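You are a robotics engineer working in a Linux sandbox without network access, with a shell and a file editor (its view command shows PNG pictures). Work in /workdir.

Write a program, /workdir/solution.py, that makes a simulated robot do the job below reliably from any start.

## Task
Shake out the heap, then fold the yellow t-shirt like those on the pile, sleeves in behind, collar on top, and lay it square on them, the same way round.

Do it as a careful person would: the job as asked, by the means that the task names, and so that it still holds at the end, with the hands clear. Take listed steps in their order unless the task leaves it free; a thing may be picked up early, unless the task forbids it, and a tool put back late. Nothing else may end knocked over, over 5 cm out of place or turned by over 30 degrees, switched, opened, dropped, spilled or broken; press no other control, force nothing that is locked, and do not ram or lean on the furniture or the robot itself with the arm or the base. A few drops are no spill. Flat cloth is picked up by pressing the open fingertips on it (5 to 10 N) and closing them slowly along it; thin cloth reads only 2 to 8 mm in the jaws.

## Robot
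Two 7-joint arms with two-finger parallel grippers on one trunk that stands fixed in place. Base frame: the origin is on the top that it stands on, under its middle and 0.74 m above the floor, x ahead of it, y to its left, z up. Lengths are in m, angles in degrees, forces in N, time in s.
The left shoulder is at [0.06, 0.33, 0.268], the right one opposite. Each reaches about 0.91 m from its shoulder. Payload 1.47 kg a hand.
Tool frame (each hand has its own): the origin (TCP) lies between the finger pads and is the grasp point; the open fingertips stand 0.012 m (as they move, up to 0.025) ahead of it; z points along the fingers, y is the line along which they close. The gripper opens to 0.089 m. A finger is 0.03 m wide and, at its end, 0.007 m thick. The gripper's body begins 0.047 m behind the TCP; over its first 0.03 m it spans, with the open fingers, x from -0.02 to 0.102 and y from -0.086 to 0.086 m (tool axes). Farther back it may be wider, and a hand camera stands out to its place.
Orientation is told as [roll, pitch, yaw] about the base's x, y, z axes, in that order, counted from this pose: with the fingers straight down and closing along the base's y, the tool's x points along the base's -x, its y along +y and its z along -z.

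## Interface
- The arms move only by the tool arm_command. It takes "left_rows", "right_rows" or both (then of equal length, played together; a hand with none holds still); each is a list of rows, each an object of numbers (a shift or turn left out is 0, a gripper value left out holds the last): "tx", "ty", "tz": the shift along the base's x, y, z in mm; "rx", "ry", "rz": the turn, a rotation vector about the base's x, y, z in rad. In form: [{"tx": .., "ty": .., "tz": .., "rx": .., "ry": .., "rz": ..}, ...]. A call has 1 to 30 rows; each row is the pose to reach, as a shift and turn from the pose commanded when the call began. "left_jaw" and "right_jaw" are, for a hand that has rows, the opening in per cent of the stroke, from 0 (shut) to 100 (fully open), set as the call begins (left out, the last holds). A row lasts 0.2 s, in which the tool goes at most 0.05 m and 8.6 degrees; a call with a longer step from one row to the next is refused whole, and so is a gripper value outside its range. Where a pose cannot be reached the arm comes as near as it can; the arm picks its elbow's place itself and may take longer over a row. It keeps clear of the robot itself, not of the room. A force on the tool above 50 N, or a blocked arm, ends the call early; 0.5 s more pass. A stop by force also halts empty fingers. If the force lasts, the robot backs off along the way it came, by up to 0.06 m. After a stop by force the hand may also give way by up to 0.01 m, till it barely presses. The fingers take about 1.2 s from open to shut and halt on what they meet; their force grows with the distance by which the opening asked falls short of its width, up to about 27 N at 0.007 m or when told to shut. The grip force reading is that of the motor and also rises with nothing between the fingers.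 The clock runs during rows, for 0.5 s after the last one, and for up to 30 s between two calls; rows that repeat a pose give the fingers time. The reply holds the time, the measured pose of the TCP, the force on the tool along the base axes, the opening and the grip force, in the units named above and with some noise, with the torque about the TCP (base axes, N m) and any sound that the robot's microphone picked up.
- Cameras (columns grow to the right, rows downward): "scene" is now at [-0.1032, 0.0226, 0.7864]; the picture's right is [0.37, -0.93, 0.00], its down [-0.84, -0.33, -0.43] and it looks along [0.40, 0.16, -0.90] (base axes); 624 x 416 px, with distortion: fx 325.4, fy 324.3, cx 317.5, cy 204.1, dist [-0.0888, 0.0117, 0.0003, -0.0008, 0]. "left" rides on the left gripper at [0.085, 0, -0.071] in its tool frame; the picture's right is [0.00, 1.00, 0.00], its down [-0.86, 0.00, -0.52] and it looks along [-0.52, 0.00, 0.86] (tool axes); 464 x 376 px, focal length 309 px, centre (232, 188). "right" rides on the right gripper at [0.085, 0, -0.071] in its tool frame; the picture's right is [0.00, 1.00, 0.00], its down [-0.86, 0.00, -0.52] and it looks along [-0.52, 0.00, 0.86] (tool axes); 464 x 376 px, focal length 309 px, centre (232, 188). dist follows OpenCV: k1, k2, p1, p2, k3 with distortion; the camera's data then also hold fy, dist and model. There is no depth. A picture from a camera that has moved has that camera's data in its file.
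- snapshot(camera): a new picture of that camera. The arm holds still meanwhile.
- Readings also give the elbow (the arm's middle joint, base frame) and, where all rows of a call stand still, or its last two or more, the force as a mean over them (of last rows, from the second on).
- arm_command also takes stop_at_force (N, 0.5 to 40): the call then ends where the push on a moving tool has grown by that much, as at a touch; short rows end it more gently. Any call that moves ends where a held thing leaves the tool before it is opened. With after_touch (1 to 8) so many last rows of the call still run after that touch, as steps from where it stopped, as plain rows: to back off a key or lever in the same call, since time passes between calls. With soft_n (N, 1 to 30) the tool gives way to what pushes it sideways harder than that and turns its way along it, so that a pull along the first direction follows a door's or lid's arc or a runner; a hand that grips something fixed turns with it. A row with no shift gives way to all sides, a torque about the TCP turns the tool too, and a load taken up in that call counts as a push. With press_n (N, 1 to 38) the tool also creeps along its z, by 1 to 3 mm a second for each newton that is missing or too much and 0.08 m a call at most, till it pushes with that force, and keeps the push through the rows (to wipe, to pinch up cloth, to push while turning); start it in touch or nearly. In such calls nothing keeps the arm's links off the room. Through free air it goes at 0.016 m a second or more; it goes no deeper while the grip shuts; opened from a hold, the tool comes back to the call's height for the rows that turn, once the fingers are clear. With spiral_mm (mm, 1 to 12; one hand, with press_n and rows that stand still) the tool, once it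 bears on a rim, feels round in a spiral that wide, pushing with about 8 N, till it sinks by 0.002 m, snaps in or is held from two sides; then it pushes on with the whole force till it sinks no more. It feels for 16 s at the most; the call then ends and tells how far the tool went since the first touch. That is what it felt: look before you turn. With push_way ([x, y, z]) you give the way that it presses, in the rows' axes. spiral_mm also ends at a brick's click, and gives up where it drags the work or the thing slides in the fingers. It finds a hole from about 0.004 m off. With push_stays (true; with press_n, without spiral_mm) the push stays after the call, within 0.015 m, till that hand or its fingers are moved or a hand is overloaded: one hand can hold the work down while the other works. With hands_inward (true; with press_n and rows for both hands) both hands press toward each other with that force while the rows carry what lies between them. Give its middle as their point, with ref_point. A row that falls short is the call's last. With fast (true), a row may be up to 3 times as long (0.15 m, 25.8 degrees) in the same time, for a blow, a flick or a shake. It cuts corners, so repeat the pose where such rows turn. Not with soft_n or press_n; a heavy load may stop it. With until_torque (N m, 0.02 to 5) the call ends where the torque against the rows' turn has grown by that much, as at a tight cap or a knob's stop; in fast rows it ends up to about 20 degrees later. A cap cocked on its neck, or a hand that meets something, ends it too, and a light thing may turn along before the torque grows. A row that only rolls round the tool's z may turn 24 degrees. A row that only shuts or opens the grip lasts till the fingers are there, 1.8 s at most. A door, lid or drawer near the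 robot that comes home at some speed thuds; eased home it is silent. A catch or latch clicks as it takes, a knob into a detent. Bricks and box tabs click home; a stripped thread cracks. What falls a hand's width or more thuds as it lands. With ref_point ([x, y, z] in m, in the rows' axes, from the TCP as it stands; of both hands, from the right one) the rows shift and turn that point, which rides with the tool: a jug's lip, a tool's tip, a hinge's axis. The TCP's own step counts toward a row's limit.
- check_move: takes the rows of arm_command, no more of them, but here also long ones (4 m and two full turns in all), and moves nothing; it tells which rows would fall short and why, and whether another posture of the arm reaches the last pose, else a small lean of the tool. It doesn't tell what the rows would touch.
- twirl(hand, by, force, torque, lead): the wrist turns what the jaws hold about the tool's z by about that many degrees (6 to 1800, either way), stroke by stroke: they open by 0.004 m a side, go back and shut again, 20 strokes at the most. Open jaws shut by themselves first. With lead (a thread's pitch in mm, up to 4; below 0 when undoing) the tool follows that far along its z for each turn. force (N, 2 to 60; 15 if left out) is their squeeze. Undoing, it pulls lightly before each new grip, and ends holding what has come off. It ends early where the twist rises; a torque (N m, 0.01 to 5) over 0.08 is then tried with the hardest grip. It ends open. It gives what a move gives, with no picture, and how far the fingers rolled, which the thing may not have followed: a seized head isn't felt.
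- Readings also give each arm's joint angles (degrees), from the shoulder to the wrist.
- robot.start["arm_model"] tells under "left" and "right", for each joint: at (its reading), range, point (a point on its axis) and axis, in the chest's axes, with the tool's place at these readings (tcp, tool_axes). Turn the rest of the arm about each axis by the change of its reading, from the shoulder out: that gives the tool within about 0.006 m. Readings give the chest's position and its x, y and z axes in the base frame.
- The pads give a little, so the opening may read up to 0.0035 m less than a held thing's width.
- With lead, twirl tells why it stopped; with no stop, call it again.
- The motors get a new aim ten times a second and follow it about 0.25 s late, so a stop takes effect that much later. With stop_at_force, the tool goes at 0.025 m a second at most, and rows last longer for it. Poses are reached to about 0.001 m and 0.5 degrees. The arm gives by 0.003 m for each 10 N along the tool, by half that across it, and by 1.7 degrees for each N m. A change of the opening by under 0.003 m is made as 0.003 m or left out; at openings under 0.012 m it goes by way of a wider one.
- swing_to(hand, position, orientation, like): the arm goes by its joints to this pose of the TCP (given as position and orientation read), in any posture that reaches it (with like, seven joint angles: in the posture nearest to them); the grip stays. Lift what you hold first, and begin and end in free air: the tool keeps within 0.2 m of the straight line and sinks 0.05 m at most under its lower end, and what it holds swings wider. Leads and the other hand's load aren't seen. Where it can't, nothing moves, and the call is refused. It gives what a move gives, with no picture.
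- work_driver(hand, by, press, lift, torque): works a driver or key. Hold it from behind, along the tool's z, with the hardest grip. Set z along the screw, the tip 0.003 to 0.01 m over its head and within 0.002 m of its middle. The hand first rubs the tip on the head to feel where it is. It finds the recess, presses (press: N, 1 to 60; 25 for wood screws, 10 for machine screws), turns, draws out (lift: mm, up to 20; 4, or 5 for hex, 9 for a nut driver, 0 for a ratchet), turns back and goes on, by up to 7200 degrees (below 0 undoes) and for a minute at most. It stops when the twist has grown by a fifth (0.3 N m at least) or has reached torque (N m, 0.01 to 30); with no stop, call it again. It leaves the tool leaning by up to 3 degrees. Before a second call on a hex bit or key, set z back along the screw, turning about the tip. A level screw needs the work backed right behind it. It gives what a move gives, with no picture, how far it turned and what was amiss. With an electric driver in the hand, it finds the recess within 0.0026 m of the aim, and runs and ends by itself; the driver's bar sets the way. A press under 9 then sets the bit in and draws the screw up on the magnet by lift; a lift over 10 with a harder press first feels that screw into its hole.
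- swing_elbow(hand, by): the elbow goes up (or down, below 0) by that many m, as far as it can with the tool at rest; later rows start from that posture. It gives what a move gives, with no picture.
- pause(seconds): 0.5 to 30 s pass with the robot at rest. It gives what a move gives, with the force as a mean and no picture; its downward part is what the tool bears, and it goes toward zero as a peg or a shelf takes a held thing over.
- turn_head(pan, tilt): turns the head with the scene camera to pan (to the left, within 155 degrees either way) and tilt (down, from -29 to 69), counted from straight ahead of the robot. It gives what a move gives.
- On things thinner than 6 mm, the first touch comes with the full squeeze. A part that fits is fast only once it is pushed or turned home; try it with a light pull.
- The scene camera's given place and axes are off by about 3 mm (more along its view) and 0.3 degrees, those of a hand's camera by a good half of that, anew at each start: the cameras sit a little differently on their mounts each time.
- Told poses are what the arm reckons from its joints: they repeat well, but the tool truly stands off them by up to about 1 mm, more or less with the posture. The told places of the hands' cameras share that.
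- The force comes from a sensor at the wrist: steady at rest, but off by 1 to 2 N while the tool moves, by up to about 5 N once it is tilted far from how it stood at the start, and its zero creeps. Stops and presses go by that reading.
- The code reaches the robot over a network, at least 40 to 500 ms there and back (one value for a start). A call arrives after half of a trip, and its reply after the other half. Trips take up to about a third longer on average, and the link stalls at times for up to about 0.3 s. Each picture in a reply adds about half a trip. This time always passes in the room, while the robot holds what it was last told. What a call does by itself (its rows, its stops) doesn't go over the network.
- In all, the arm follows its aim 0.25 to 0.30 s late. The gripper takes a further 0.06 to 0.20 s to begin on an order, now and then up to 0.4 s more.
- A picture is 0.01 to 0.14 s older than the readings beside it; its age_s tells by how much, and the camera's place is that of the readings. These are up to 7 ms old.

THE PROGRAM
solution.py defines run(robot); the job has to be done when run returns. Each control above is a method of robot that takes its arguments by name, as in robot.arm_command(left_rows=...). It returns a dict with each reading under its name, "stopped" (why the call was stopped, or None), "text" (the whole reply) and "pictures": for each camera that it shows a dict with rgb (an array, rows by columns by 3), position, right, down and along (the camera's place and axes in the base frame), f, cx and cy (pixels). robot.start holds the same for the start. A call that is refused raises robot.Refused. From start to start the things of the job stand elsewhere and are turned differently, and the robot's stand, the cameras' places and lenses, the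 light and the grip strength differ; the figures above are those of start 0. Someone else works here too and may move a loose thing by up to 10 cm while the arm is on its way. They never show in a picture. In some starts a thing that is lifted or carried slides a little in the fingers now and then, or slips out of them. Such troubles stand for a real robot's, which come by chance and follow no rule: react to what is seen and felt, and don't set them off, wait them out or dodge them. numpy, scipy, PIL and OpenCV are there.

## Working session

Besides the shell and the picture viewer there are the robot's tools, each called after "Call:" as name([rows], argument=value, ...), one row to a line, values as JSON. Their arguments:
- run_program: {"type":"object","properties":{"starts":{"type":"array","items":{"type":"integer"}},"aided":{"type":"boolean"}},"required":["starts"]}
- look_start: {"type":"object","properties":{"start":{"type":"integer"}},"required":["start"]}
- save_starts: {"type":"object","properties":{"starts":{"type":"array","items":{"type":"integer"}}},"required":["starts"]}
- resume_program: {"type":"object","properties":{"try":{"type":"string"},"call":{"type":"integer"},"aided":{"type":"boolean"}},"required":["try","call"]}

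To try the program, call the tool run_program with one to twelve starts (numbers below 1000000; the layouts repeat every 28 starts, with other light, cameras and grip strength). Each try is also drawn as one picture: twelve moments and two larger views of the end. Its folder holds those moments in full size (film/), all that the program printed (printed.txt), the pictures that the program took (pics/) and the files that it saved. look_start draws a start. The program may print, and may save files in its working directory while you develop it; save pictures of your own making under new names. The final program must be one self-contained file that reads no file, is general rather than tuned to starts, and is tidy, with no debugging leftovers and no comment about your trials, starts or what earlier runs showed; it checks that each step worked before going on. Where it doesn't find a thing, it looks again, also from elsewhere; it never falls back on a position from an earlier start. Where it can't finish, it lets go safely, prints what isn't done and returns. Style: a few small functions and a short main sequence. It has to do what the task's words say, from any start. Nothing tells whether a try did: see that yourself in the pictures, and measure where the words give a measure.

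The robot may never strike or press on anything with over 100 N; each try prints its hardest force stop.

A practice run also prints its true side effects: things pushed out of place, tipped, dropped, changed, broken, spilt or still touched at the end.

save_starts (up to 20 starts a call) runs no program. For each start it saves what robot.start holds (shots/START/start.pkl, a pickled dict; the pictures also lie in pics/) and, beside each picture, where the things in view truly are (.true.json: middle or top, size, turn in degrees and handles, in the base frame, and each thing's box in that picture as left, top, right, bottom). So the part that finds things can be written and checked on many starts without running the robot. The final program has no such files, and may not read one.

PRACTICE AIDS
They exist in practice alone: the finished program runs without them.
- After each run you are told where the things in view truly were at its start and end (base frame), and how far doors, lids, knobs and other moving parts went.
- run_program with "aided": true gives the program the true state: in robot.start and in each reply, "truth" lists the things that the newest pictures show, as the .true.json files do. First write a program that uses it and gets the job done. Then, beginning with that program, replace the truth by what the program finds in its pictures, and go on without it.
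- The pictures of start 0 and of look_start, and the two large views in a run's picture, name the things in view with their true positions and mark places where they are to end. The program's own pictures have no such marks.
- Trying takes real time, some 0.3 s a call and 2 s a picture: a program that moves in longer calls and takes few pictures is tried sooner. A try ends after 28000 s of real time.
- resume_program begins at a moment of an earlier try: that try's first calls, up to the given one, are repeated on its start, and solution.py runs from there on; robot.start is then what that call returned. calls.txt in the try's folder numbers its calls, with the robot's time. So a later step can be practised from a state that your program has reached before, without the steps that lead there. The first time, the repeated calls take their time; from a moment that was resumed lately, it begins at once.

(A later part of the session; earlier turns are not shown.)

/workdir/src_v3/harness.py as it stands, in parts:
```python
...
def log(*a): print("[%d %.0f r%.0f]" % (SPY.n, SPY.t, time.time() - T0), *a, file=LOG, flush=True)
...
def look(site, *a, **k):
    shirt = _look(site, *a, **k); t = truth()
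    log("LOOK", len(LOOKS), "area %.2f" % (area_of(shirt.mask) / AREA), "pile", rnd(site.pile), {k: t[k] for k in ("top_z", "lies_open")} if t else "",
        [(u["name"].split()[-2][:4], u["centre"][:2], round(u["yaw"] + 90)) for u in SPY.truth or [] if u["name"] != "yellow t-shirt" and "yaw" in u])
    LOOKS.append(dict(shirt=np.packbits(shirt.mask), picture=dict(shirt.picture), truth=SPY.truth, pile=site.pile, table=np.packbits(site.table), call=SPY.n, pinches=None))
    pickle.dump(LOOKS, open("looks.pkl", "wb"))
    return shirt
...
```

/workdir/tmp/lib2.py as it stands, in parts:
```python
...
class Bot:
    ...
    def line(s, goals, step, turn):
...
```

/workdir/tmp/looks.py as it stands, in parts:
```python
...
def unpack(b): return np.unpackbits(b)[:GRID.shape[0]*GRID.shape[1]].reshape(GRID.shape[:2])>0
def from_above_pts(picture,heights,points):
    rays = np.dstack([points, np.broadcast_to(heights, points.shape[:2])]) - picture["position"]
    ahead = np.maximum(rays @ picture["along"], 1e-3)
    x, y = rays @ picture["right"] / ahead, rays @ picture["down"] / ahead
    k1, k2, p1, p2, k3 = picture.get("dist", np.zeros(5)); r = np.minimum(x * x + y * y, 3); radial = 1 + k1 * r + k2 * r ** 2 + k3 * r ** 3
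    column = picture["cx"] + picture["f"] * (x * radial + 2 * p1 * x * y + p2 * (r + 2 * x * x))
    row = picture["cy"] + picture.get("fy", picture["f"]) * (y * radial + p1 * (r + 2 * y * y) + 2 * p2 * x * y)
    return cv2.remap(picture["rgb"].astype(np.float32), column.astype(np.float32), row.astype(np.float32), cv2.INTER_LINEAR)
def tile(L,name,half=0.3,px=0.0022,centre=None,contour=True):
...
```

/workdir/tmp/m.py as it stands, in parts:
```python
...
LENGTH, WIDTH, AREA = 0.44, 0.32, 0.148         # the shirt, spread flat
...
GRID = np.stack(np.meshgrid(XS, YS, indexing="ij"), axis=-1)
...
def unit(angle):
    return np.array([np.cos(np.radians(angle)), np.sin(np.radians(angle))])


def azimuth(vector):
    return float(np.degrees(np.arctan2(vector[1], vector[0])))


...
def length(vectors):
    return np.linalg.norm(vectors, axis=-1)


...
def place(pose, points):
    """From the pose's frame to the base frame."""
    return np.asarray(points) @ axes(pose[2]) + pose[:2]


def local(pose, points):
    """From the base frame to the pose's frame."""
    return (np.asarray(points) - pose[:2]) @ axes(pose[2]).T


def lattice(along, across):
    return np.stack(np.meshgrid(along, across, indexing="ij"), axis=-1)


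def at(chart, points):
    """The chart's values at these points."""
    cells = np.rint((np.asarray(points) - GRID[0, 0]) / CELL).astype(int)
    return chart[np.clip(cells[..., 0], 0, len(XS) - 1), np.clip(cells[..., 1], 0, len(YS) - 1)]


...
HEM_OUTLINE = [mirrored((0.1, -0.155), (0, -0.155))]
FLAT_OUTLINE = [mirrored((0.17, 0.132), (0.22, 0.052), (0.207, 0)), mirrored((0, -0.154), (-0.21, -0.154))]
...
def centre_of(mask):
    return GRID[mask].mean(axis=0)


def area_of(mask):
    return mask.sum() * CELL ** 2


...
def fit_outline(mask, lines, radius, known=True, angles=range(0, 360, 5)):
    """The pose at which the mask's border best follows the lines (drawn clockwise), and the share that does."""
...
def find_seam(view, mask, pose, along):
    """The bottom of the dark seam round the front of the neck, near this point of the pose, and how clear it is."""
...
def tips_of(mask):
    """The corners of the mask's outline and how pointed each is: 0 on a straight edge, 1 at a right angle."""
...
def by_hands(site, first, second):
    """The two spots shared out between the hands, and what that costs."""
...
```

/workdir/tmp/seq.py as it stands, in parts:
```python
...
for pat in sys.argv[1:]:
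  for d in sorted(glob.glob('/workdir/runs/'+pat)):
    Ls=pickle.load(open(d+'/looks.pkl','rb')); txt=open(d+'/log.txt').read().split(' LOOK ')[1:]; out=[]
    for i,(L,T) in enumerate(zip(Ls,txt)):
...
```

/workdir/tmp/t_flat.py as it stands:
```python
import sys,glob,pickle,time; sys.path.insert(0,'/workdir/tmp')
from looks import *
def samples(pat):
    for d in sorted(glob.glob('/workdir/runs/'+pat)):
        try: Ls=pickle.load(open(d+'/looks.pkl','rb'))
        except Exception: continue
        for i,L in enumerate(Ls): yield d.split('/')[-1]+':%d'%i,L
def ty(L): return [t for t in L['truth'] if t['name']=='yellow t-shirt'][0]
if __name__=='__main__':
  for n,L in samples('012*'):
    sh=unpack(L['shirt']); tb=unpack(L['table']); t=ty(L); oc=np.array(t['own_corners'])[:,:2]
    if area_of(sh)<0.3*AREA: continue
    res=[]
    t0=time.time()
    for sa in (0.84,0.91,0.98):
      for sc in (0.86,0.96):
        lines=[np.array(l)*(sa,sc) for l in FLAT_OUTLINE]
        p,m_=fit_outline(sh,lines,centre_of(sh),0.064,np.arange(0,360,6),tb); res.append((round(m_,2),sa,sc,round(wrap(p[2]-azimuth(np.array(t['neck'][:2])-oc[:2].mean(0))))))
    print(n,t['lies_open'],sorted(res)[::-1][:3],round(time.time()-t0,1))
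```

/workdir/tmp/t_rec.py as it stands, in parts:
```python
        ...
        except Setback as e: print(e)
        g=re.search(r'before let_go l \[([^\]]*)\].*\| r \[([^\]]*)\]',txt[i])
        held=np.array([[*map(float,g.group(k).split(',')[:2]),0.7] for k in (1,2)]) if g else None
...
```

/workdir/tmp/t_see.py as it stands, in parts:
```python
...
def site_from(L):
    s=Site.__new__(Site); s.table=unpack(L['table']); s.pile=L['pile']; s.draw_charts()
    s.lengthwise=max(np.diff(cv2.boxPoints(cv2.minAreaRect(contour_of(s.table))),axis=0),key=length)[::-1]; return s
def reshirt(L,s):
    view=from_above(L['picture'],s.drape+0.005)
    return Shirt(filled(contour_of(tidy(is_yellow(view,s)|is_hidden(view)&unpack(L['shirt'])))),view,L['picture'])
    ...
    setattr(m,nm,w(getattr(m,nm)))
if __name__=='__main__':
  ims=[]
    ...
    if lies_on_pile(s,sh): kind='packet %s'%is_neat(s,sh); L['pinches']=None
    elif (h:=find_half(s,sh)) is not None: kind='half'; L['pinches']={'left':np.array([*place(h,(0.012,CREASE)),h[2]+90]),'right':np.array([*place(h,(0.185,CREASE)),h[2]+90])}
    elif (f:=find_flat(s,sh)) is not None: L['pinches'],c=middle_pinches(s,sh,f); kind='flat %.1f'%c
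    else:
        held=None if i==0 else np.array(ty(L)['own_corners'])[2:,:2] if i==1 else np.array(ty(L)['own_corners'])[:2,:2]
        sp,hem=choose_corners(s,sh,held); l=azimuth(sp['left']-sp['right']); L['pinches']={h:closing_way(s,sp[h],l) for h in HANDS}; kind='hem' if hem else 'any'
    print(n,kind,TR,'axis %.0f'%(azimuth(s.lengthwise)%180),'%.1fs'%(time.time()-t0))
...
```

View /workdir/tmp/a.png

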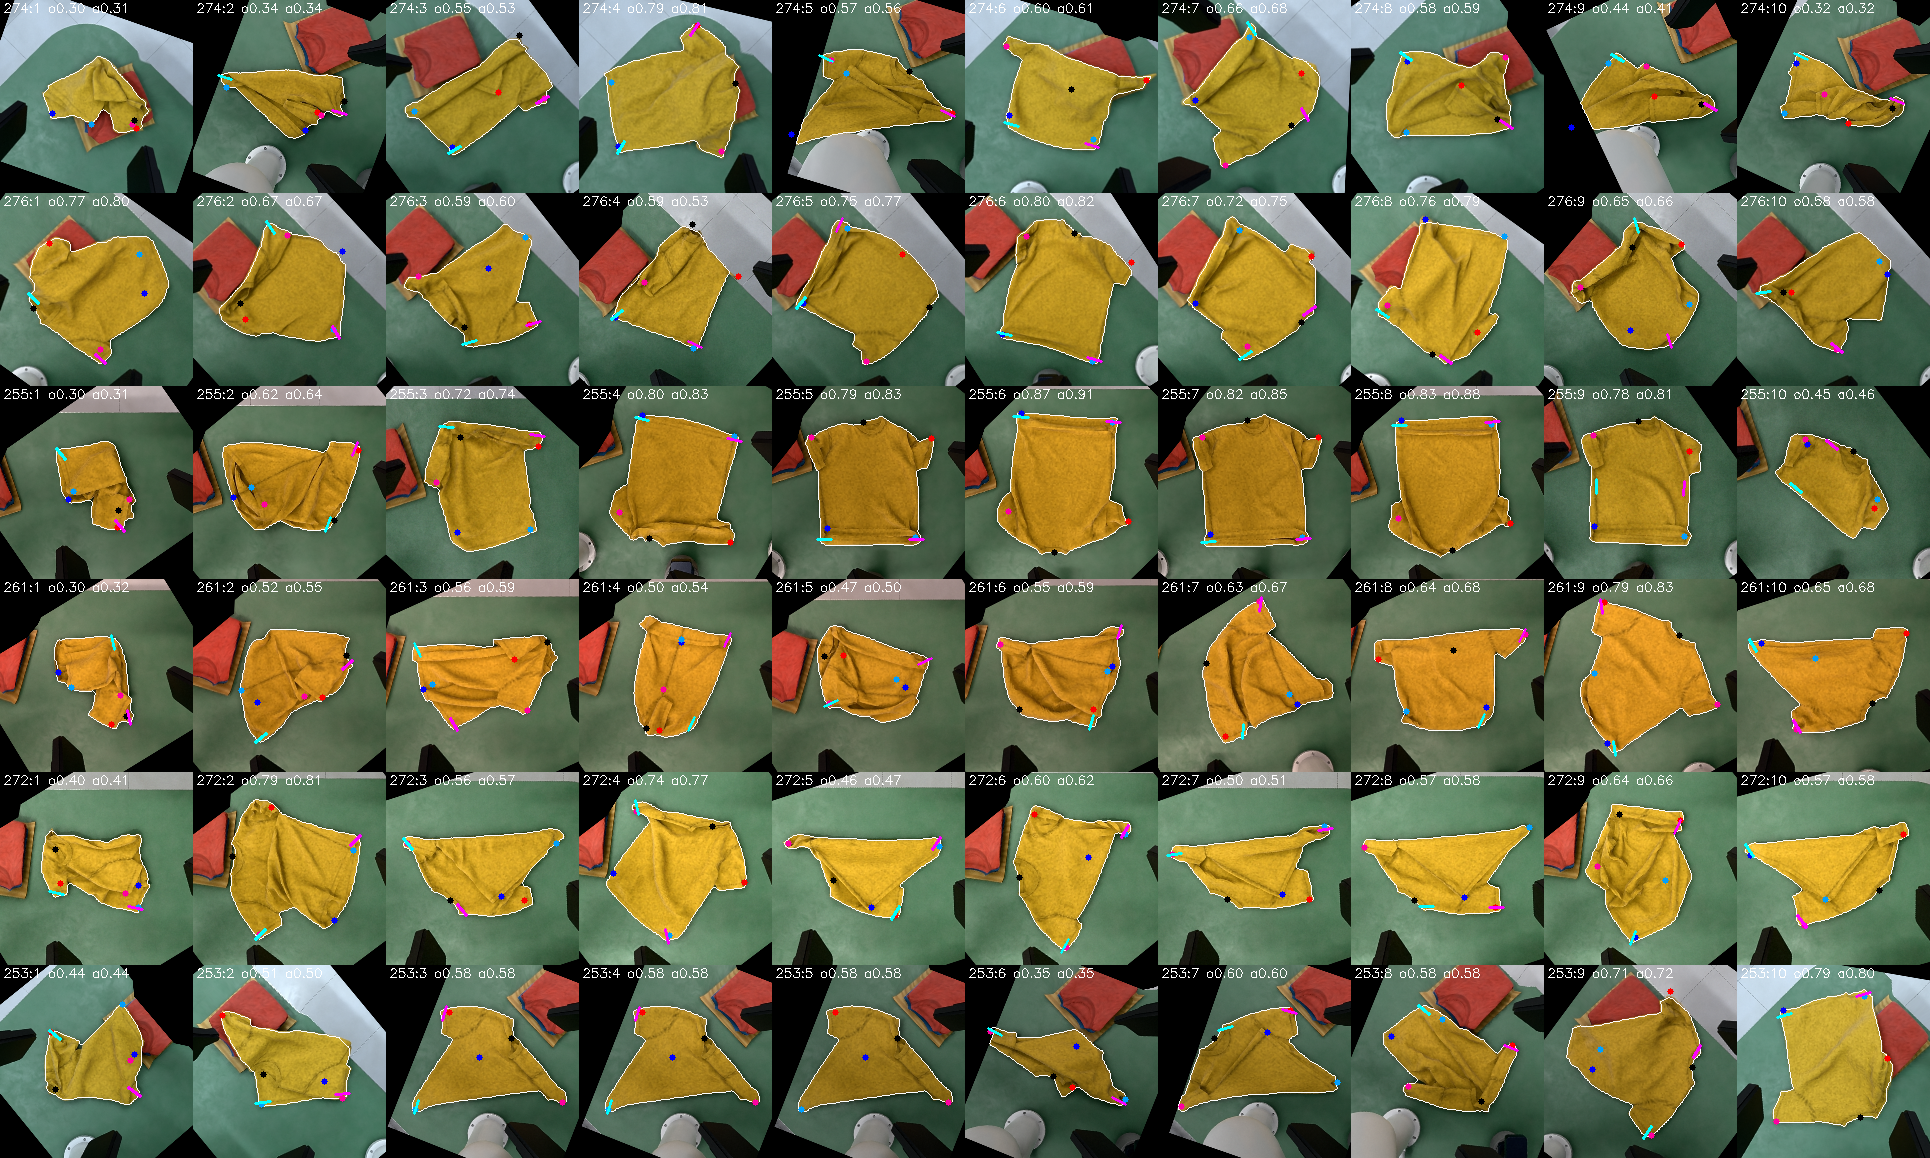

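```bash
cd /workdir && cat > tmp/ds.py <<'E'
"""cache of labelled looks (mask, tips, labels)"""
import sys,re,os; sys.path.insert(0,'/workdir/tmp')
from t_see import *
def build(pats):
    out=[]
    for pat in pats:
      for d in sorted(glob.glob('/workdir/runs/'+pat)):
        try: Ls=pickle.load(open(d+'/looks.pkl','rb')); txt=open(d+'/log.txt').read().split(' LOOK ')[1:]
        except Exception: continue
        for i,L in enumerate(Ls):
            if not L['truth'] or i==0: continue
            try: t=ty(L)
            except Exception: continue
            s=site_from(L); sh=reshirt(L,s)
            if area_of(sh.mask)<0.36*AREA: continue
            g=re.search(r'before let_go l \[([^\]]*)\].*\| r \[([^\]]*)\]',txt[i-1])
            held=np.array([[*map(float,g.group(k).split(',')[:2]),0.7] for k in (1,2)]) if g else None
            out.append(dict(d=d,i=i,name=d.split('/')[-1].replace('_start','_')+':%d'%i,mask=np.packbits(sh.mask),table=L['table'],C=np.array([*t['own_corners'],t['neck']]),held=held,half='find_half' in txt[i] and 'choose_corners' not in txt[i-1],open=t['lies_open']))
    return out
if __name__=='__main__':
    D=build(sys.argv[1:]); pickle.dump(D,open('/tmp/ds.pkl','wb')); print(len(D))
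E
python3 tmp/ds.py '01[5-9]*' '02*'; cat > tmp/t_hem.py <<'E'
import sys; sys.path.insert(0,'/workdir/tmp')
from t_see import *
D=[x for x in pickle.load(open('/tmp/ds.pkl','rb')) if not x['half']]
def hemness(mask,a,b,depth,shears,out=0.07):
    inward=unit(azimuth(a-b)+90); inward*=np.sign(inward@(centre_of(mask)-a)); span=length(a-b); way=(a-b)/span
    P=lattice(np.arange(-0.035,depth,0.01),np.arange(-span/2-out,span/2+out,0.01)); body=(P[...,0]>0.004)&(np.abs(P[...,1])<span/2)
    best=0
    for sh in shears:
        got=at(mask,(a+b)/2+P[...,:1]*(inward+sh*way)+P[...,1:]*way)
        best=max(best,(got&body).sum()/(got|body).sum())
    return best
for x in D:
    x['m']=unpack(x['mask']); x['tips'],x['sh']=tips_of(x['m']); C=x['C'][:,:2]; x['area']=area_of(x['m'])/AREA
    x['pairs']=[]
    for i,j in combinations(range(len(x['tips'])),2):
        a,b=x['tips'][i],x['tips'][j]
        if 0.22<length(a-b)<0.36:
            good=min(max(length(a-C[0]),length(b-C[1])),max(length(a-C[1]),length(b-C[0])))<0.075
            x['pairs'].append((i,j,good))
if __name__=='__main__':
  print(len(D),'with true hem pair',sum(any(p[2] for p in x['pairs']) for x in D))
  for depth in (0.12,0.16,0.2,0.24):
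   for shears in ((0,),(-0.25,0,0.25)):
    for ws in (0,0.05,0.1):
     res={}
     for big in (0,1):
      R=[]
      for x in D:
        if (x['area']>0.68)!=big or not x['pairs']: continue
        if (depth,shears) not in x: x[depth,shears]=[hemness(x['m'],x['tips'][i],x['tips'][j],depth,shears) for i,j,_ in x['pairs']]
        sc=[(h+ws*(min(x['sh'][i],1)+min(x['sh'][j],1)-2)-1.0*max(abs(length(x['tips'][i]-x['tips'][j])-0.3)-0.03,0),g) for h,(i,j,g) in zip(x[depth,shears],x['pairs'])]
        R.append((*max(sc),any(g for _,g in sc)))
      R=np.array(R); res[big]=' '.join('%.2f:%d/%d'%(th,((R[:,0]>th)&(R[:,1]>0)).sum(),((R[:,0]>th)&(R[:,1]==0)).sum()) for th in (0.6,0.7,0.75,0.8))+' of %d/%d'%(R[:,2].sum(),len(R))
     print(depth,len(shears),ws,res[0],' || ',res[1])
E
python3 tmp/t_hem.py
```

```text
193
156 with true hem pair 117
0.12 1 0 0.60:41/40 0.70:41/35 0.75:41/27 0.80:39/18 of 49/81  ||  0.60:59/16 0.70:59/15 0.75:59/14 0.80:59/11 of 68/75
0.12 1 0.05 0.60:41/40 0.70:41/29 0.75:39/23 0.80:37/13 of 49/81  ||  0.60:59/16 0.70:59/15 0.75:58/14 0.80:57/7 of 68/75
0.12 1 0.1 0.60:41/40 0.70:40/27 0.75:38/17 0.80:35/7 of 49/81  ||  0.60:59/16 0.70:59/15 0.75:57/11 0.80:57/3 of 68/75
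0.12 3 0 0.60:39/42 0.70:39/42 0.75:39/39 0.80:39/25 of 49/81  ||  0.60:60/15 0.70:60/15 0.75:60/15 0.80:59/13 of 68/75
0.12 3 0.05 0.60:38/43 0.70:38/42 0.75:38/31 0.80:36/17 of 49/81  ||  0.60:57/18 0.70:57/18 0.75:57/17 0.80:57/11 of 68/75
0.12 3 0.1 0.60:36/45 0.70:35/40 0.75:35/25 0.80:33/12 of 49/81  ||  0.60:57/18 0.70:57/18 0.75:57/14 0.80:56/6 of 68/75
0.16 1 0 0.60:42/39 0.70:41/36 0.75:41/27 0.80:38/20 of 49/81  ||  0.60:59/16 0.70:59/16 0.75:59/15 0.80:59/10 of 68/75
0.16 1 0.05 0.60:42/39 0.70:41/29 0.75:39/25 0.80:37/15 of 49/81  ||  0.60:60/15 0.70:60/14 0.75:59/13 0.80:58/8 of 68/75
0.16 1 0.1 0.60:42/39 0.70:41/26 0.75:37/18 0.80:35/10 of 49/81  ||  0.60:60/15 0.70:60/13 0.75:58/10 0.80:57/4 of 68/75
0.16 3 0 0.60:36/45 0.70:36/45 0.75:36/43 0.80:36/31 of 49/81  ||  0.60:60/15 0.70:60/15 0.75:60/15 0.80:60/14 of 68/75
0.16 3 0.05 0.60:35/46 0.70:35/45 0.75:35/38 0.80:33/25 of 49/81  ||  0.60:60/15 0.70:60/15 0.75:60/15 0.80:59/10 of 68/75
0.16 3 0.1 0.60:32/49 0.70:32/44 0.75:31/37 0.80:29/21 of 49/81  ||  0.60:59/16 0.70:59/16 0.75:58/14 0.80:57/8 of 68/75
0.2 1 0 0.60:41/40 0.70:40/36 0.75:39/28 0.80:37/23 of 49/81  ||  0.60:59/16 0.70:59/16 0.75:59/15 0.80:59/12 of 68/75
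0.2 1 0.05 0.60:41/40 0.70:40/30 0.75:37/25 0.80:36/11 of 49/81  ||  0.60:59/16 0.70:59/15 0.75:59/13 0.80:58/8 of 68/75
0.2 1 0.1 0.60:41/40 0.70:39/27 0.75:36/20 0.80:30/7 of 49/81  ||  0.60:60/15 0.70:60/14 0.75:59/10 0.80:57/6 of 68/75
0.2 3 0 0.60:29/52 0.70:29/50 0.75:29/48 0.80:28/43 of 49/81  ||  0.60:60/15 0.70:60/15 0.75:60/15 0.80:60/13 of 68/75
0.2 3 0.05 0.60:28/53 0.70:28/51 0.75:27/45 0.80:26/30 of 49/81  ||  0.60:60/15 0.70:60/15 0.75:60/15 0.80:59/11 of 68/75
0.2 3 0.1 0.60:28/53 0.70:28/48 0.75:26/40 0.80:24/22 of 49/81  ||  0.60:59/16 0.70:59/16 0.75:58/14 0.80:57/9 of 68/75
0.24 1 0 0.60:36/45 0.70:34/36 0.75:34/27 0.80:30/21 of 49/81  ||  0.60:56/19 0.70:56/19 0.75:56/18 0.80:56/14 of 68/75
0.24 1 0.05 0.60:37/43 0.70:35/28 0.75:33/22 0.80:26/9 of 49/81  ||  0.60:57/18 0.70:57/17 0.75:57/17 0.80:56/8 of 68/75
0.24 1 0.1 0.60:35/42 0.70:32/26 0.75:29/17 0.80:19/2 of 49/81  ||  0.60:59/16 0.70:59/14 0.75:58/9 0.80:56/5 of 68/75
0.24 3 0 0.60:22/59 0.70:20/59 0.75:20/52 0.80:19/39 of 49/81  ||  0.60:55/20 0.70:55/20 0.75:55/20 0.80:55/17 of 68/75
0.24 3 0.05 0.60:25/56 0.70:23/52 0.75:22/44 0.80:20/30 of 49/81  ||  0.60:58/17 0.70:58/17 0.75:58/17 0.80:55/12 of 68/75
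0.24 3 0.1 0.60:22/58 0.70:20/50 0.75:18/39 0.80:17/19 of 49/81  ||  0.60:57/18 0.70:57/18 0.75:56/16 0.80:55/8 of 68/75
```

```bash
cd /workdir && cat > tmp/t_hem2.py <<'E'
from t_hem import *
ims=[]; tally=np.zeros((2,4),int)
for x in D:
    if x['area']<0.66 or not x['pairs']: continue
    T=x['tips']; C=x['C'][:,:2]; tb=unpack(x['table'])
    hard=x['held'] is None or length(x['held'][:,None,:2]-C[:2]).min(1).max()>0.1
    if not hard: continue
    def near(ends): return max(x['pairs'],key=lambda p:-length(T[list(p[:2])][:,None]-ends).min(0).sum())
    hem,ma=fit_outline(x['m'],HEM_OUTLINE,0.28,tb); A=near(place(hem,[(0,-.155),(0,.155)]))
    B=max(x['pairs'],key=lambda p:hemness(x['m'],T[p[0]],T[p[1]],0.16,(0,))+0.1*(min(x['sh'][p[0]],1)+min(x['sh'][p[1]],1))-max(abs(length(T[p[0]]-T[p[1]])-0.3)-0.03,0))
    po,mf,sc=max(((*fit_outline(x['m'],[l*(s,1) for l in FLAT_OUTLINE],0.064,tb),s) for s in (0.85,0.99)),key=lambda r:r[1]); F=near(place(po,[(-.21*sc,-.155),(-.21*sc,.155)]))
    tally[0]+=[A[2],B[2],F[2],any(p[2] for p in x['pairs'])]; tally[1]+=1
    L=pickle.load(open(x['d']+'/looks.pkl','rb'))[x['i']]; L['shirt']=x['mask']; L['pinches']=None; px=0.0028; im=tile(L,x['name'][4:],px=px); c=centre_of(x['m']); n=im.shape[0]
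    P=lambda p:tuple(np.rint(((c-np.asarray(p)[:2])/px+n/2)[::-1]).astype(int).tolist())
    for k,(p,col) in enumerate(((A,(255,0,0)),(B,(0,0,255)),(F,(255,255,255)))): cv2.line(im,P(T[p[0]]+k*0.005),P(T[p[1]]+k*0.005),col,1)
    if x['held'] is not None:
        for h in x['held']: cv2.drawMarker(im,P(h),(0,0,0),0,8)
    ims.append(im)
print(tally)
ims+=[ims[0]*0]*(-len(ims)%9)
cv2.imwrite('/workdir/tmp/a.png',np.vstack([np.hstack(ims[i:i+9]) for i in range(0,len(ims),9)]))
E
cd tmp && python3 t_hem2.py; grep -A7 -E "LOOK (5|7|9) " ../runs/025_start255/log.txt | grep -E "seam|outline" | cut -c1-80
```

```text
[[21 24 25 32]
 [40 40 40 40]]
[127 278 r1200] fit_outline -> [[0.311, 0.009, 1.0], 0.666]
[127 278 r1200] find_seam -> [[0.158, -0.014], 0.469]
[127 278 r1200] fit_outline -> [[0.325, 0.011, 1.5], 0.865]
[127 278 r1200] find_seam -> [[0.149, -0.027], 0.624]
[127 278 r1200] fit_outline -> [[0.338, 0.01, 1.0], 0.685]
[127 278 r1200] find_seam -> [[0.136, -0.025], 0.624]
[173 373 r1501] fit_outline -> [[0.303, 0.002, 1.0], 0.608]
[173 373 r1501] find_seam -> [[0.134, -0.014], 0.448]
[173 373 r1501] fit_outline -> [[0.319, 0.002, 1.5], 0.812]
[173 373 r1501] find_seam -> [[0.154, 0.003], 0.646]
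[173 373 r1501] fit_outline -> [[0.33, 0.002, 1.0], 0.692]
[173 373 r1501] find_seam -> [[0.142, 0.005], 0.669]
[219 476 r1820] fit_outline -> [[0.287, -0.002, -1.0], 0.694]
[219 476 r1821] find_seam -> [[0.157, -0.029], 0.684]
[219 476 r1821] fit_outline -> [[0.299, -0.003, -1.5], 0.869]
[219 476 r1821] find_seam -> [[0.144, -0.015], 0.731]
[219 476 r1821] fit_outline -> [[0.313, -0.002, -1.0], 0.654]
[219 476 r1821] find_seam -> [[0.131, -0.032], 0.676]
```

View /workdir/tmp/a.png

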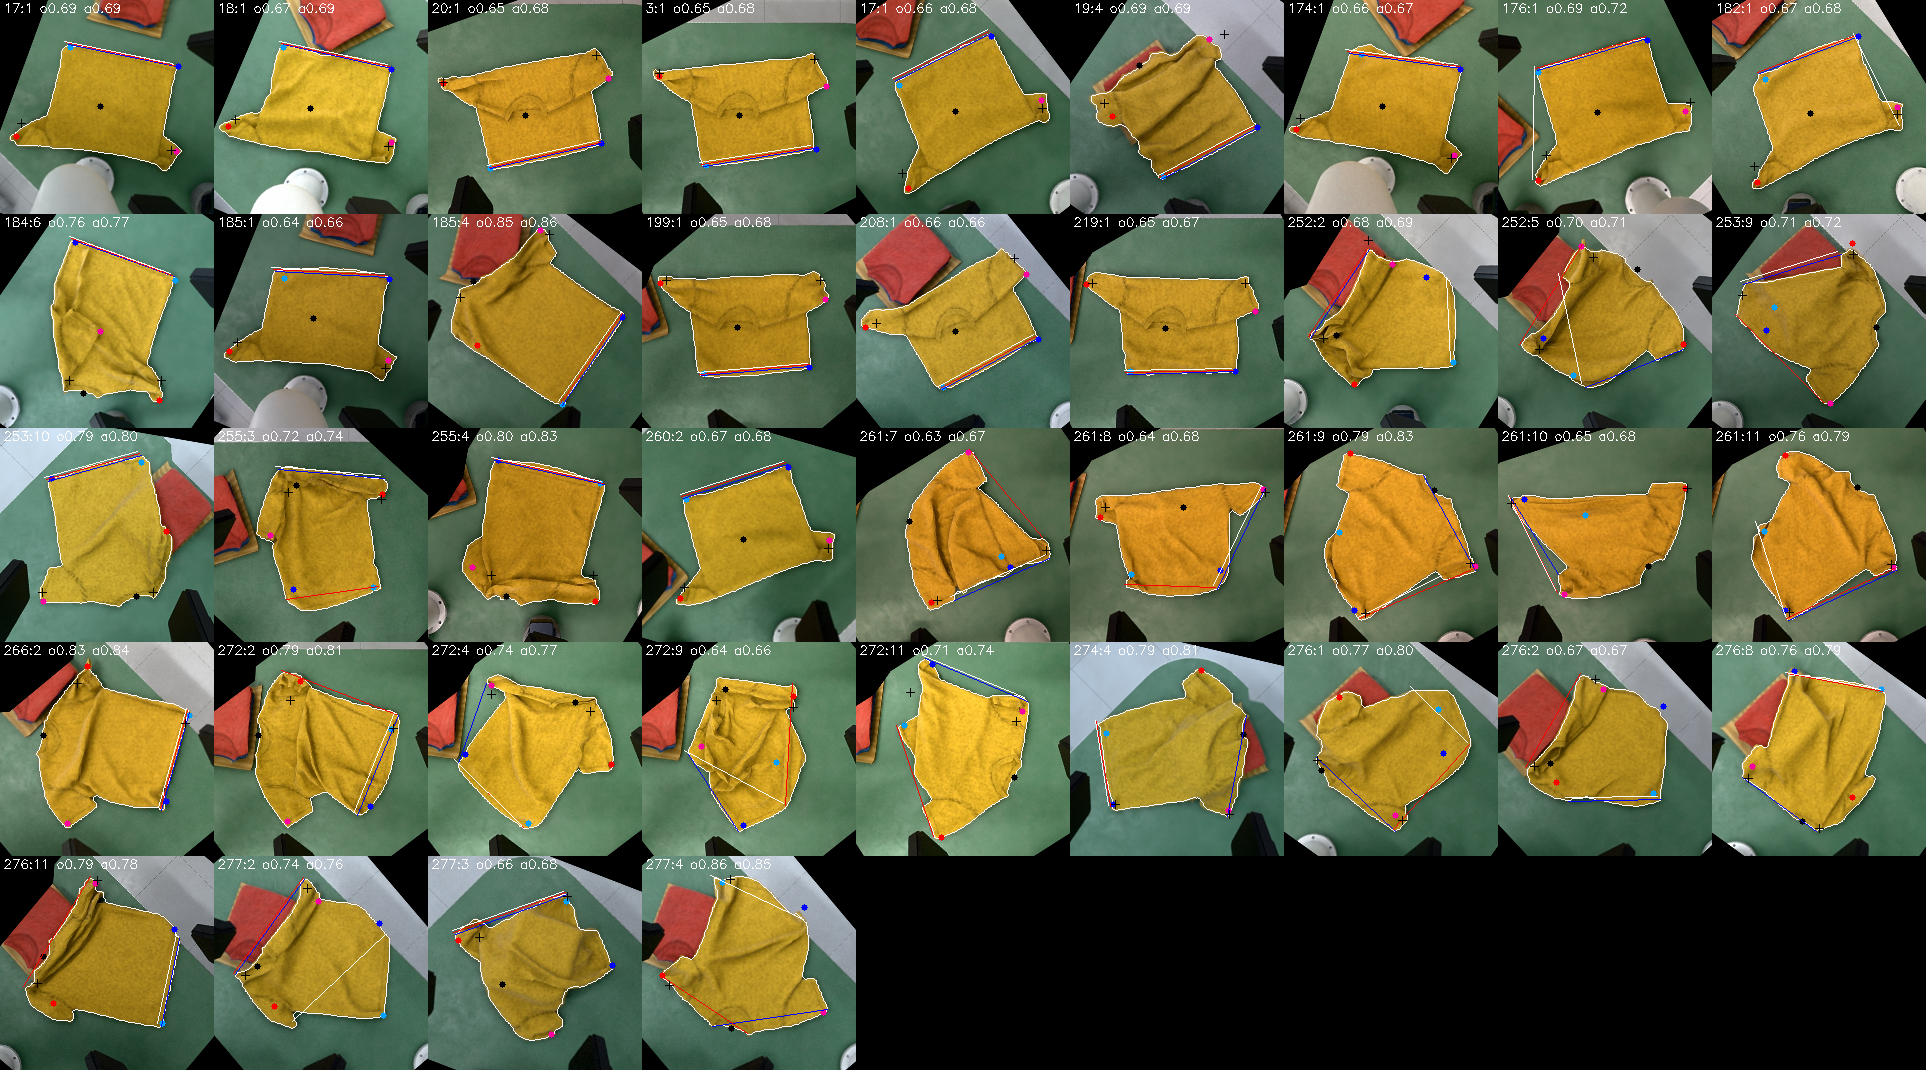

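```bash
cd /workdir/tmp && cat > t_face.py <<'E'
from t_hem import *
import os
R=[]
for x in D:
    if x['area']<0.66: continue
    C=x['C'][:,:2]; hemmid=C[:2].mean(0)
    if length(C[0]-C[1])<0.2 or length(C[4]-hemmid)<0.3: continue
    a,b=C[1]-C[0],C[4]-hemmid; up=a[0]*b[1]-a[1]*b[0]
    L=pickle.load(open(x['d']+'/looks.pkl','rb'))[x['i']]; s=site_from(L); sh=reshirt(L,s); fits=[]
    for scale in (0.85,0.92,0.99):
        pose,match=fit_outline(sh.mask,[l*(scale,1) for l in FLAT_OUTLINE],0.064,s.table); seam,cl=find_seam(sh.view,sh.mask,pose,0.22*scale-0.065); fits.append((round(cl,2),round(match,2),pose,seam,scale))
    R.append(dict(name=x['name'],up=up,fits=fits,N=C[4],dirn=azimuth(b),d=x['d'],i=x['i'],area=x['area']))
pickle.dump(R,open('/tmp/face.pkl','wb'))
E
python3 t_face.py; cat > t_face2.py <<'E'
import sys; sys.path.insert(0,'/workdir/tmp')
from t_see import *
R=pickle.load(open('/tmp/face.pkl','rb')); ims=[]
for sg in (-1,1):
    Q=sorted([r for r in R if np.sign(r['up'])==sg],key=lambda r:max(f[0] for f in r['fits']))
    print(sg,[(max(f[0] for f in r['fits']),max(f[1] for f in r['fits'])) for r in Q])
    for r in (Q[:10] if len(Q)>25 else Q[-10:]):
        L=pickle.load(open(r['d']+'/looks.pkl','rb'))[r['i']]; N=190; a=(np.arange(N)-N/2)*0.0011
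        v=from_above_pts(L['picture'],0.006,place(np.array([*r['N'],r['dirn']]),np.stack(np.meshgrid(-0.03-a,-a,indexing='ij'),-1))); im=np.ascontiguousarray((v*1.3).clip(0,255).astype(np.uint8)[...,::-1])
        cv2.putText(im,'%s %.2f'%(r['name'][4:],max(f[0] for f in r['fits'])),(3,13),0,0.48,(255,255,255),1); ims.append(im)
ims+=[ims[0]*0]*(-len(ims)%10)
cv2.imwrite('/workdir/tmp/a.png',np.vstack([np.hstack(ims[i:i+10]) for i in range(0,len(ims),10)]))
E
python3 t_face2.py
```

```text
-1 [(0.4, 0.83), (0.41, 0.72), (0.42, 0.59), (0.43, 0.8), (0.43, 0.75), (0.43, 0.72), (0.44, 0.63), (0.45, 0.77), (0.45, 0.6), (0.47, 0.75), (0.5, 0.52), (0.51, 0.48), (0.57, 0.6), (0.58, 0.78), (0.59, 0.73), (0.63, 0.7), (0.64, 0.61)]
1 [(0.39, 0.59), (0.45, 0.64), (0.59, 0.72), (0.6, 0.66), (0.62, 0.87), (0.67, 0.81), (0.68, 0.63), (0.73, 0.87), (0.77, 0.64), (0.78, 0.74), (0.81, 0.75), (0.82, 0.88), (0.82, 0.84), (0.82, 0.7), (0.84, 0.72), (0.84, 0.77), (0.84, 0.82), (0.84, 0.79), (0.84, 0.75), (0.85, 0.78), (0.86, 0.78), (0.86, 0.85), (0.86, 0.73), (0.87, 0.74), (0.87, 0.81), (0.87, 0.6), (0.87, 0.89), (0.88, 0.79), (0.89, 0.79), (0.89, 0.68), (0.9, 0.73), (0.91, 0.8), (0.91, 0.79), (0.92, 0.88), (0.92, 0.53), (0.93, 0.8), (0.93, 0.62), (0.94, 0.68), (0.95, 0.76), (0.95, 0.53), (0.95, 0.69), (0.96, 0.8), (0.98, 0.78)]
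```

View /workdir/tmp/a.png

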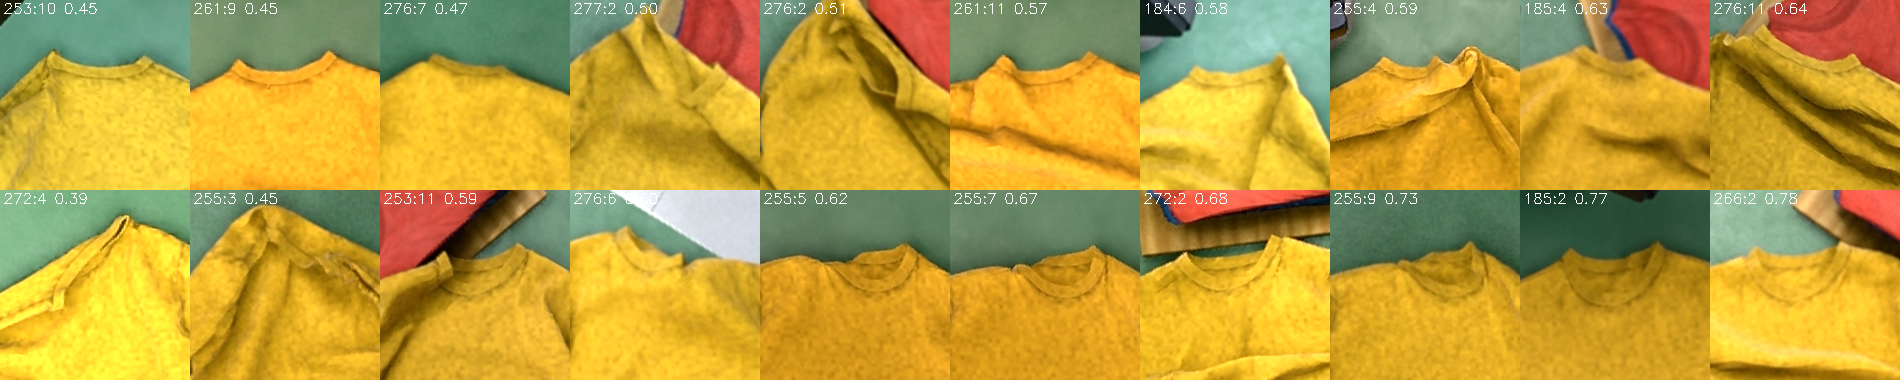

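```bash
cd /workdir/tmp && cat > t_pol.py <<'E'
from t_hem import *
import itertools,collections
VAL={'H0H1':1,'S0S1':.8,'H0S1':.5,'H1S0':.5,'H0S0':.3,'H1S1':.3,'NS0':.45,'NS1':.45}
X=[]
for x in D:
    if x['held'] is None: continue
    L=pickle.load(open(x['d']+'/looks.pkl','rb'))[x['i']]; s=site_from(L)
    T=x['tips']; C=x['C'][:,:2]; H=x['held']
    drop=np.abs(local([*H[0,:2],azimuth(H[0]-H[1])],T)[:,1])
    if drop.max()<0.17: continue
    low=np.clip(1+(drop-drop.max())/0.1,0,1); kept=length(T[:,None]-H[:,:2]).min(1)<0.07
    nm=[]
    for t in T:
        dd=length(C-t)*[1,1,1,1,1.15]; nm.append(['H0','H1','S0','S1','N'][dd.argmin()] if dd.min()<0.072 else '?')
    if length(H[:,None,:2]-C[:2]).min(1).max()<0.1 and x['area']>0.66: continue
    F=[]
    for i,j in combinations(range(len(T)),2):
        sp=length(T[i]-T[j])
        if sp<0.19: continue
        cost=by_hands(s,*(centre_of(x['m']&(length(GRID-t)<0.028)) for t in (T[i],T[j])))[1]
        k=''.join(sorted([nm[i],nm[j]])); v=VAL.get(k,0.15 if k.count('?')<2 else 0)
        F.append(dict(k=k,v=v*(cost<6),sp=sp,cost=cost,hem=hemness(x['m'],T[i],T[j],0.16,(0,)),sh=min(x['sh'][i],1)+min(x['sh'][j],1),lo=low[[i,j]],ke=kept[[i,j]]))
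    X.append(dict(name=x['name'],first=x['i']==1 and x['name'][:3]!='025',area=x['area'],F=F))
pickle.dump(X,open('/tmp/pol.pkl','wb'))
E
python3 t_pol.py; cat > t_pol2.py <<'E'
import pickle,itertools,collections,numpy as np
X=pickle.load(open('/tmp/pol.pkl','rb'))
for x in X:
    for k in ('v','sp','cost','hem','sh','lo','ke'): x[k]=np.array([f[k] for f in x['F']])
def merit(x,wh,th,wk,wsh,wsp,wlo):
    hem=np.clip(x['hem']-np.clip(np.abs(x['sp']-0.3)-0.03,0,9)*2-th,0,9)
    return wh*hem+wlo*np.maximum(x['lo'],wk*x['ke']).sum(1)-9*x['ke'].all(1)+wsh*x['sh']-wsp*np.abs(x['sp']-0.31)-(np.maximum(x['cost']-2,0)/1.5)**2*0.5
R=[]
for p in itertools.product((0,2,4,8),(0.5,0.6,0.7,0.8),(0.4,0.7,1),(0.3,0.8,1.5),(0,2,4),(0.3,1)):
    a=[];b=[];mg=[]
    for x in X:
        m=merit(x,*p); v=x['v'][m.argmax()]; (a if x['first'] else b).append(v)
        if x['first'] and (x['v']==1).any(): mg.append(m[x['v']==1].max()-m[x['v']<1].max())
    R.append((round(np.mean(b),3),round(np.mean(a),3),np.round(np.sort(mg)[:3],2).tolist(),p))
print(len(a),len(b),'best possible',np.mean([x['v'].max() for x in X if not x['first']]),np.mean([x['v'].max() for x in X if x['first']]))
top=max(r[1] for r in R)
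for r in sorted([r for r in R if r[1]>=top-0.001],reverse=True)[:8]: print(r)
print(sorted(R,reverse=True)[:3])
p=sorted([r for r in R if r[1]>=top-0.001],reverse=True)[0][3]
print(collections.Counter(x['F'][merit(x,*p).argmax()]['k'] for x in X if not x['first']))
print([(x['name'],x['F'][merit(x,*p).argmax()]['k']) for x in X if x['first'] and x['v'][merit(x,*p).argmax()]<1])
print('hem of true first',np.round(np.sort([x['hem'][merit(x,*p).argmax()] for x in X if x['first']])[:8],2))
E
python3 t_pol2.py
```

```text
33 71 best possible 0.8359154929577464 1.0
(np.float64(0.544), np.float64(1.0), [0.1, 0.38, 0.54], (4, 0.5, 0.4, 0.3, 2, 1))
(np.float64(0.543), np.float64(1.0), [0.17, 0.35, 0.61], (4, 0.5, 0.4, 0.3, 0, 1))
(np.float64(0.542), np.float64(1.0), [0.0, 0.19, 0.24], (4, 0.7, 0.4, 0.3, 0, 0.3))
(np.float64(0.539), np.float64(1.0), [0.02, 0.08, 0.14], (2, 0.7, 0.4, 0.3, 0, 0.3))
(np.float64(0.535), np.float64(1.0), [0.05, 0.27, 0.48], (2, 0.5, 0.4, 0.3, 2, 1))
(np.float64(0.533), np.float64(1.0), [0.03, 0.3, 0.41], (2, 0.5, 0.4, 0.3, 4, 1))
(np.float64(0.53), np.float64(1.0), [0.04, 0.4, 0.51], (8, 0.8, 0.4, 0.3, 0, 0.3))
(np.float64(0.528), np.float64(1.0), [0.03, 0.4, 0.47], (4, 0.5, 0.4, 0.3, 4, 1))
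[(np.float64(0.56), np.float64(0.974), [-0.72, 0.22, 0.37], (8, 0.6, 1, 0.3, 0, 0.3)), (np.float64(0.56), np.float64(0.974), [-0.72, 0.22, 0.37], (8, 0.5, 1, 0.3, 0, 0.3)), (np.float64(0.559), np.float64(0.974), [-0.7, 0.33, 0.47], (8, 0.6, 0.7, 0.3, 2, 0.3))]
Counter({'H0H1': 22, 'H1S0': 11, 'H0S1': 7, 'NS0': 6, '?N': 4, '?S1': 4, 'H1S1': 4, 'NS1': 3, 'H1N': 3, '?S0': 2, '??': 2, '?H1': 2, '?H0': 1})
[]
hem of true first [0.75 0.84 0.86 0.87 0.87 0.87 0.88 0.88]
```

```bash
cd /workdir/tmp && cat > /tmp/g.py <<'E'
exec(open('/workdir/tmp/t_pol2.py').read().split('R=[]')[0])
for p in ((4,0.5,0.4,0.3,2,1),(5,0.5,0.4,0.5,2,1.5)):
  print(p,np.mean([x['v'][merit(x,*p).argmax()] for x in X if not x['first']]))
  for x in X:
    if not x['first']: continue
    m=merit(x,*p); g=np.where(x['v']==1,m,-9).argmax(); b=np.where(x['v']<1,m,-9).argmax()
    if m[g]-m[b]<0.8: print(x['name'],round(m[g]-m[b],2),*[(x['F'][i]['k'],np.round([x['hem'][i],x['sp'][i],x['cost'][i],x['sh'][i],*x['lo'][i]],2).tolist()) for i in (g,b)])
E
python3 /tmp/g.py
```

```text
(4, 0.5, 0.4, 0.3, 2, 1) 0.5443661971830985
022_168:1 0.1 ('H0H1', [0.75, 0.21, 2.19, 1.02, 1.0, 0.0]) ('?H0', [0.8, 0.37, 0.84, 1.46, 0.0, 0.0])
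022_174:1 0.54 ('H0H1', [0.84, 0.26, 0.13, 1.41, 1.0, 0.99]) ('H0S1', [0.8, 0.3, 1.68, 1.72, 1.0, 0.0])
022_182:1 0.79 ('H0H1', [0.88, 0.29, 0.0, 1.43, 1.0, 0.98]) ('H0S1', [0.82, 0.29, 2.36, 1.63, 0.0, 1.0])
022_185:1 0.38 ('H0H1', [0.87, 0.32, 0.0, 1.4, 1.0, 0.64]) ('H0S1', [0.82, 0.29, 0.9, 1.72, 0.0, 1.0])
(5, 0.5, 0.4, 0.5, 2, 1.5) 0.5345070422535211
022_168:1 0.16 ('H0H1', [0.75, 0.21, 2.19, 1.02, 1.0, 0.0]) ('?H1', [0.61, 0.4, 3.3, 1.56, 0.0, 1.0])
022_174:1 0.8 ('H0H1', [0.84, 0.26, 0.13, 1.41, 1.0, 0.99]) ('H0S1', [0.8, 0.3, 1.68, 1.72, 1.0, 0.0])
022_185:1 0.48 ('H0H1', [0.87, 0.32, 0.0, 1.4, 1.0, 0.64]) ('H0S1', [0.82, 0.29, 0.9, 1.72, 0.0, 1.0])
```

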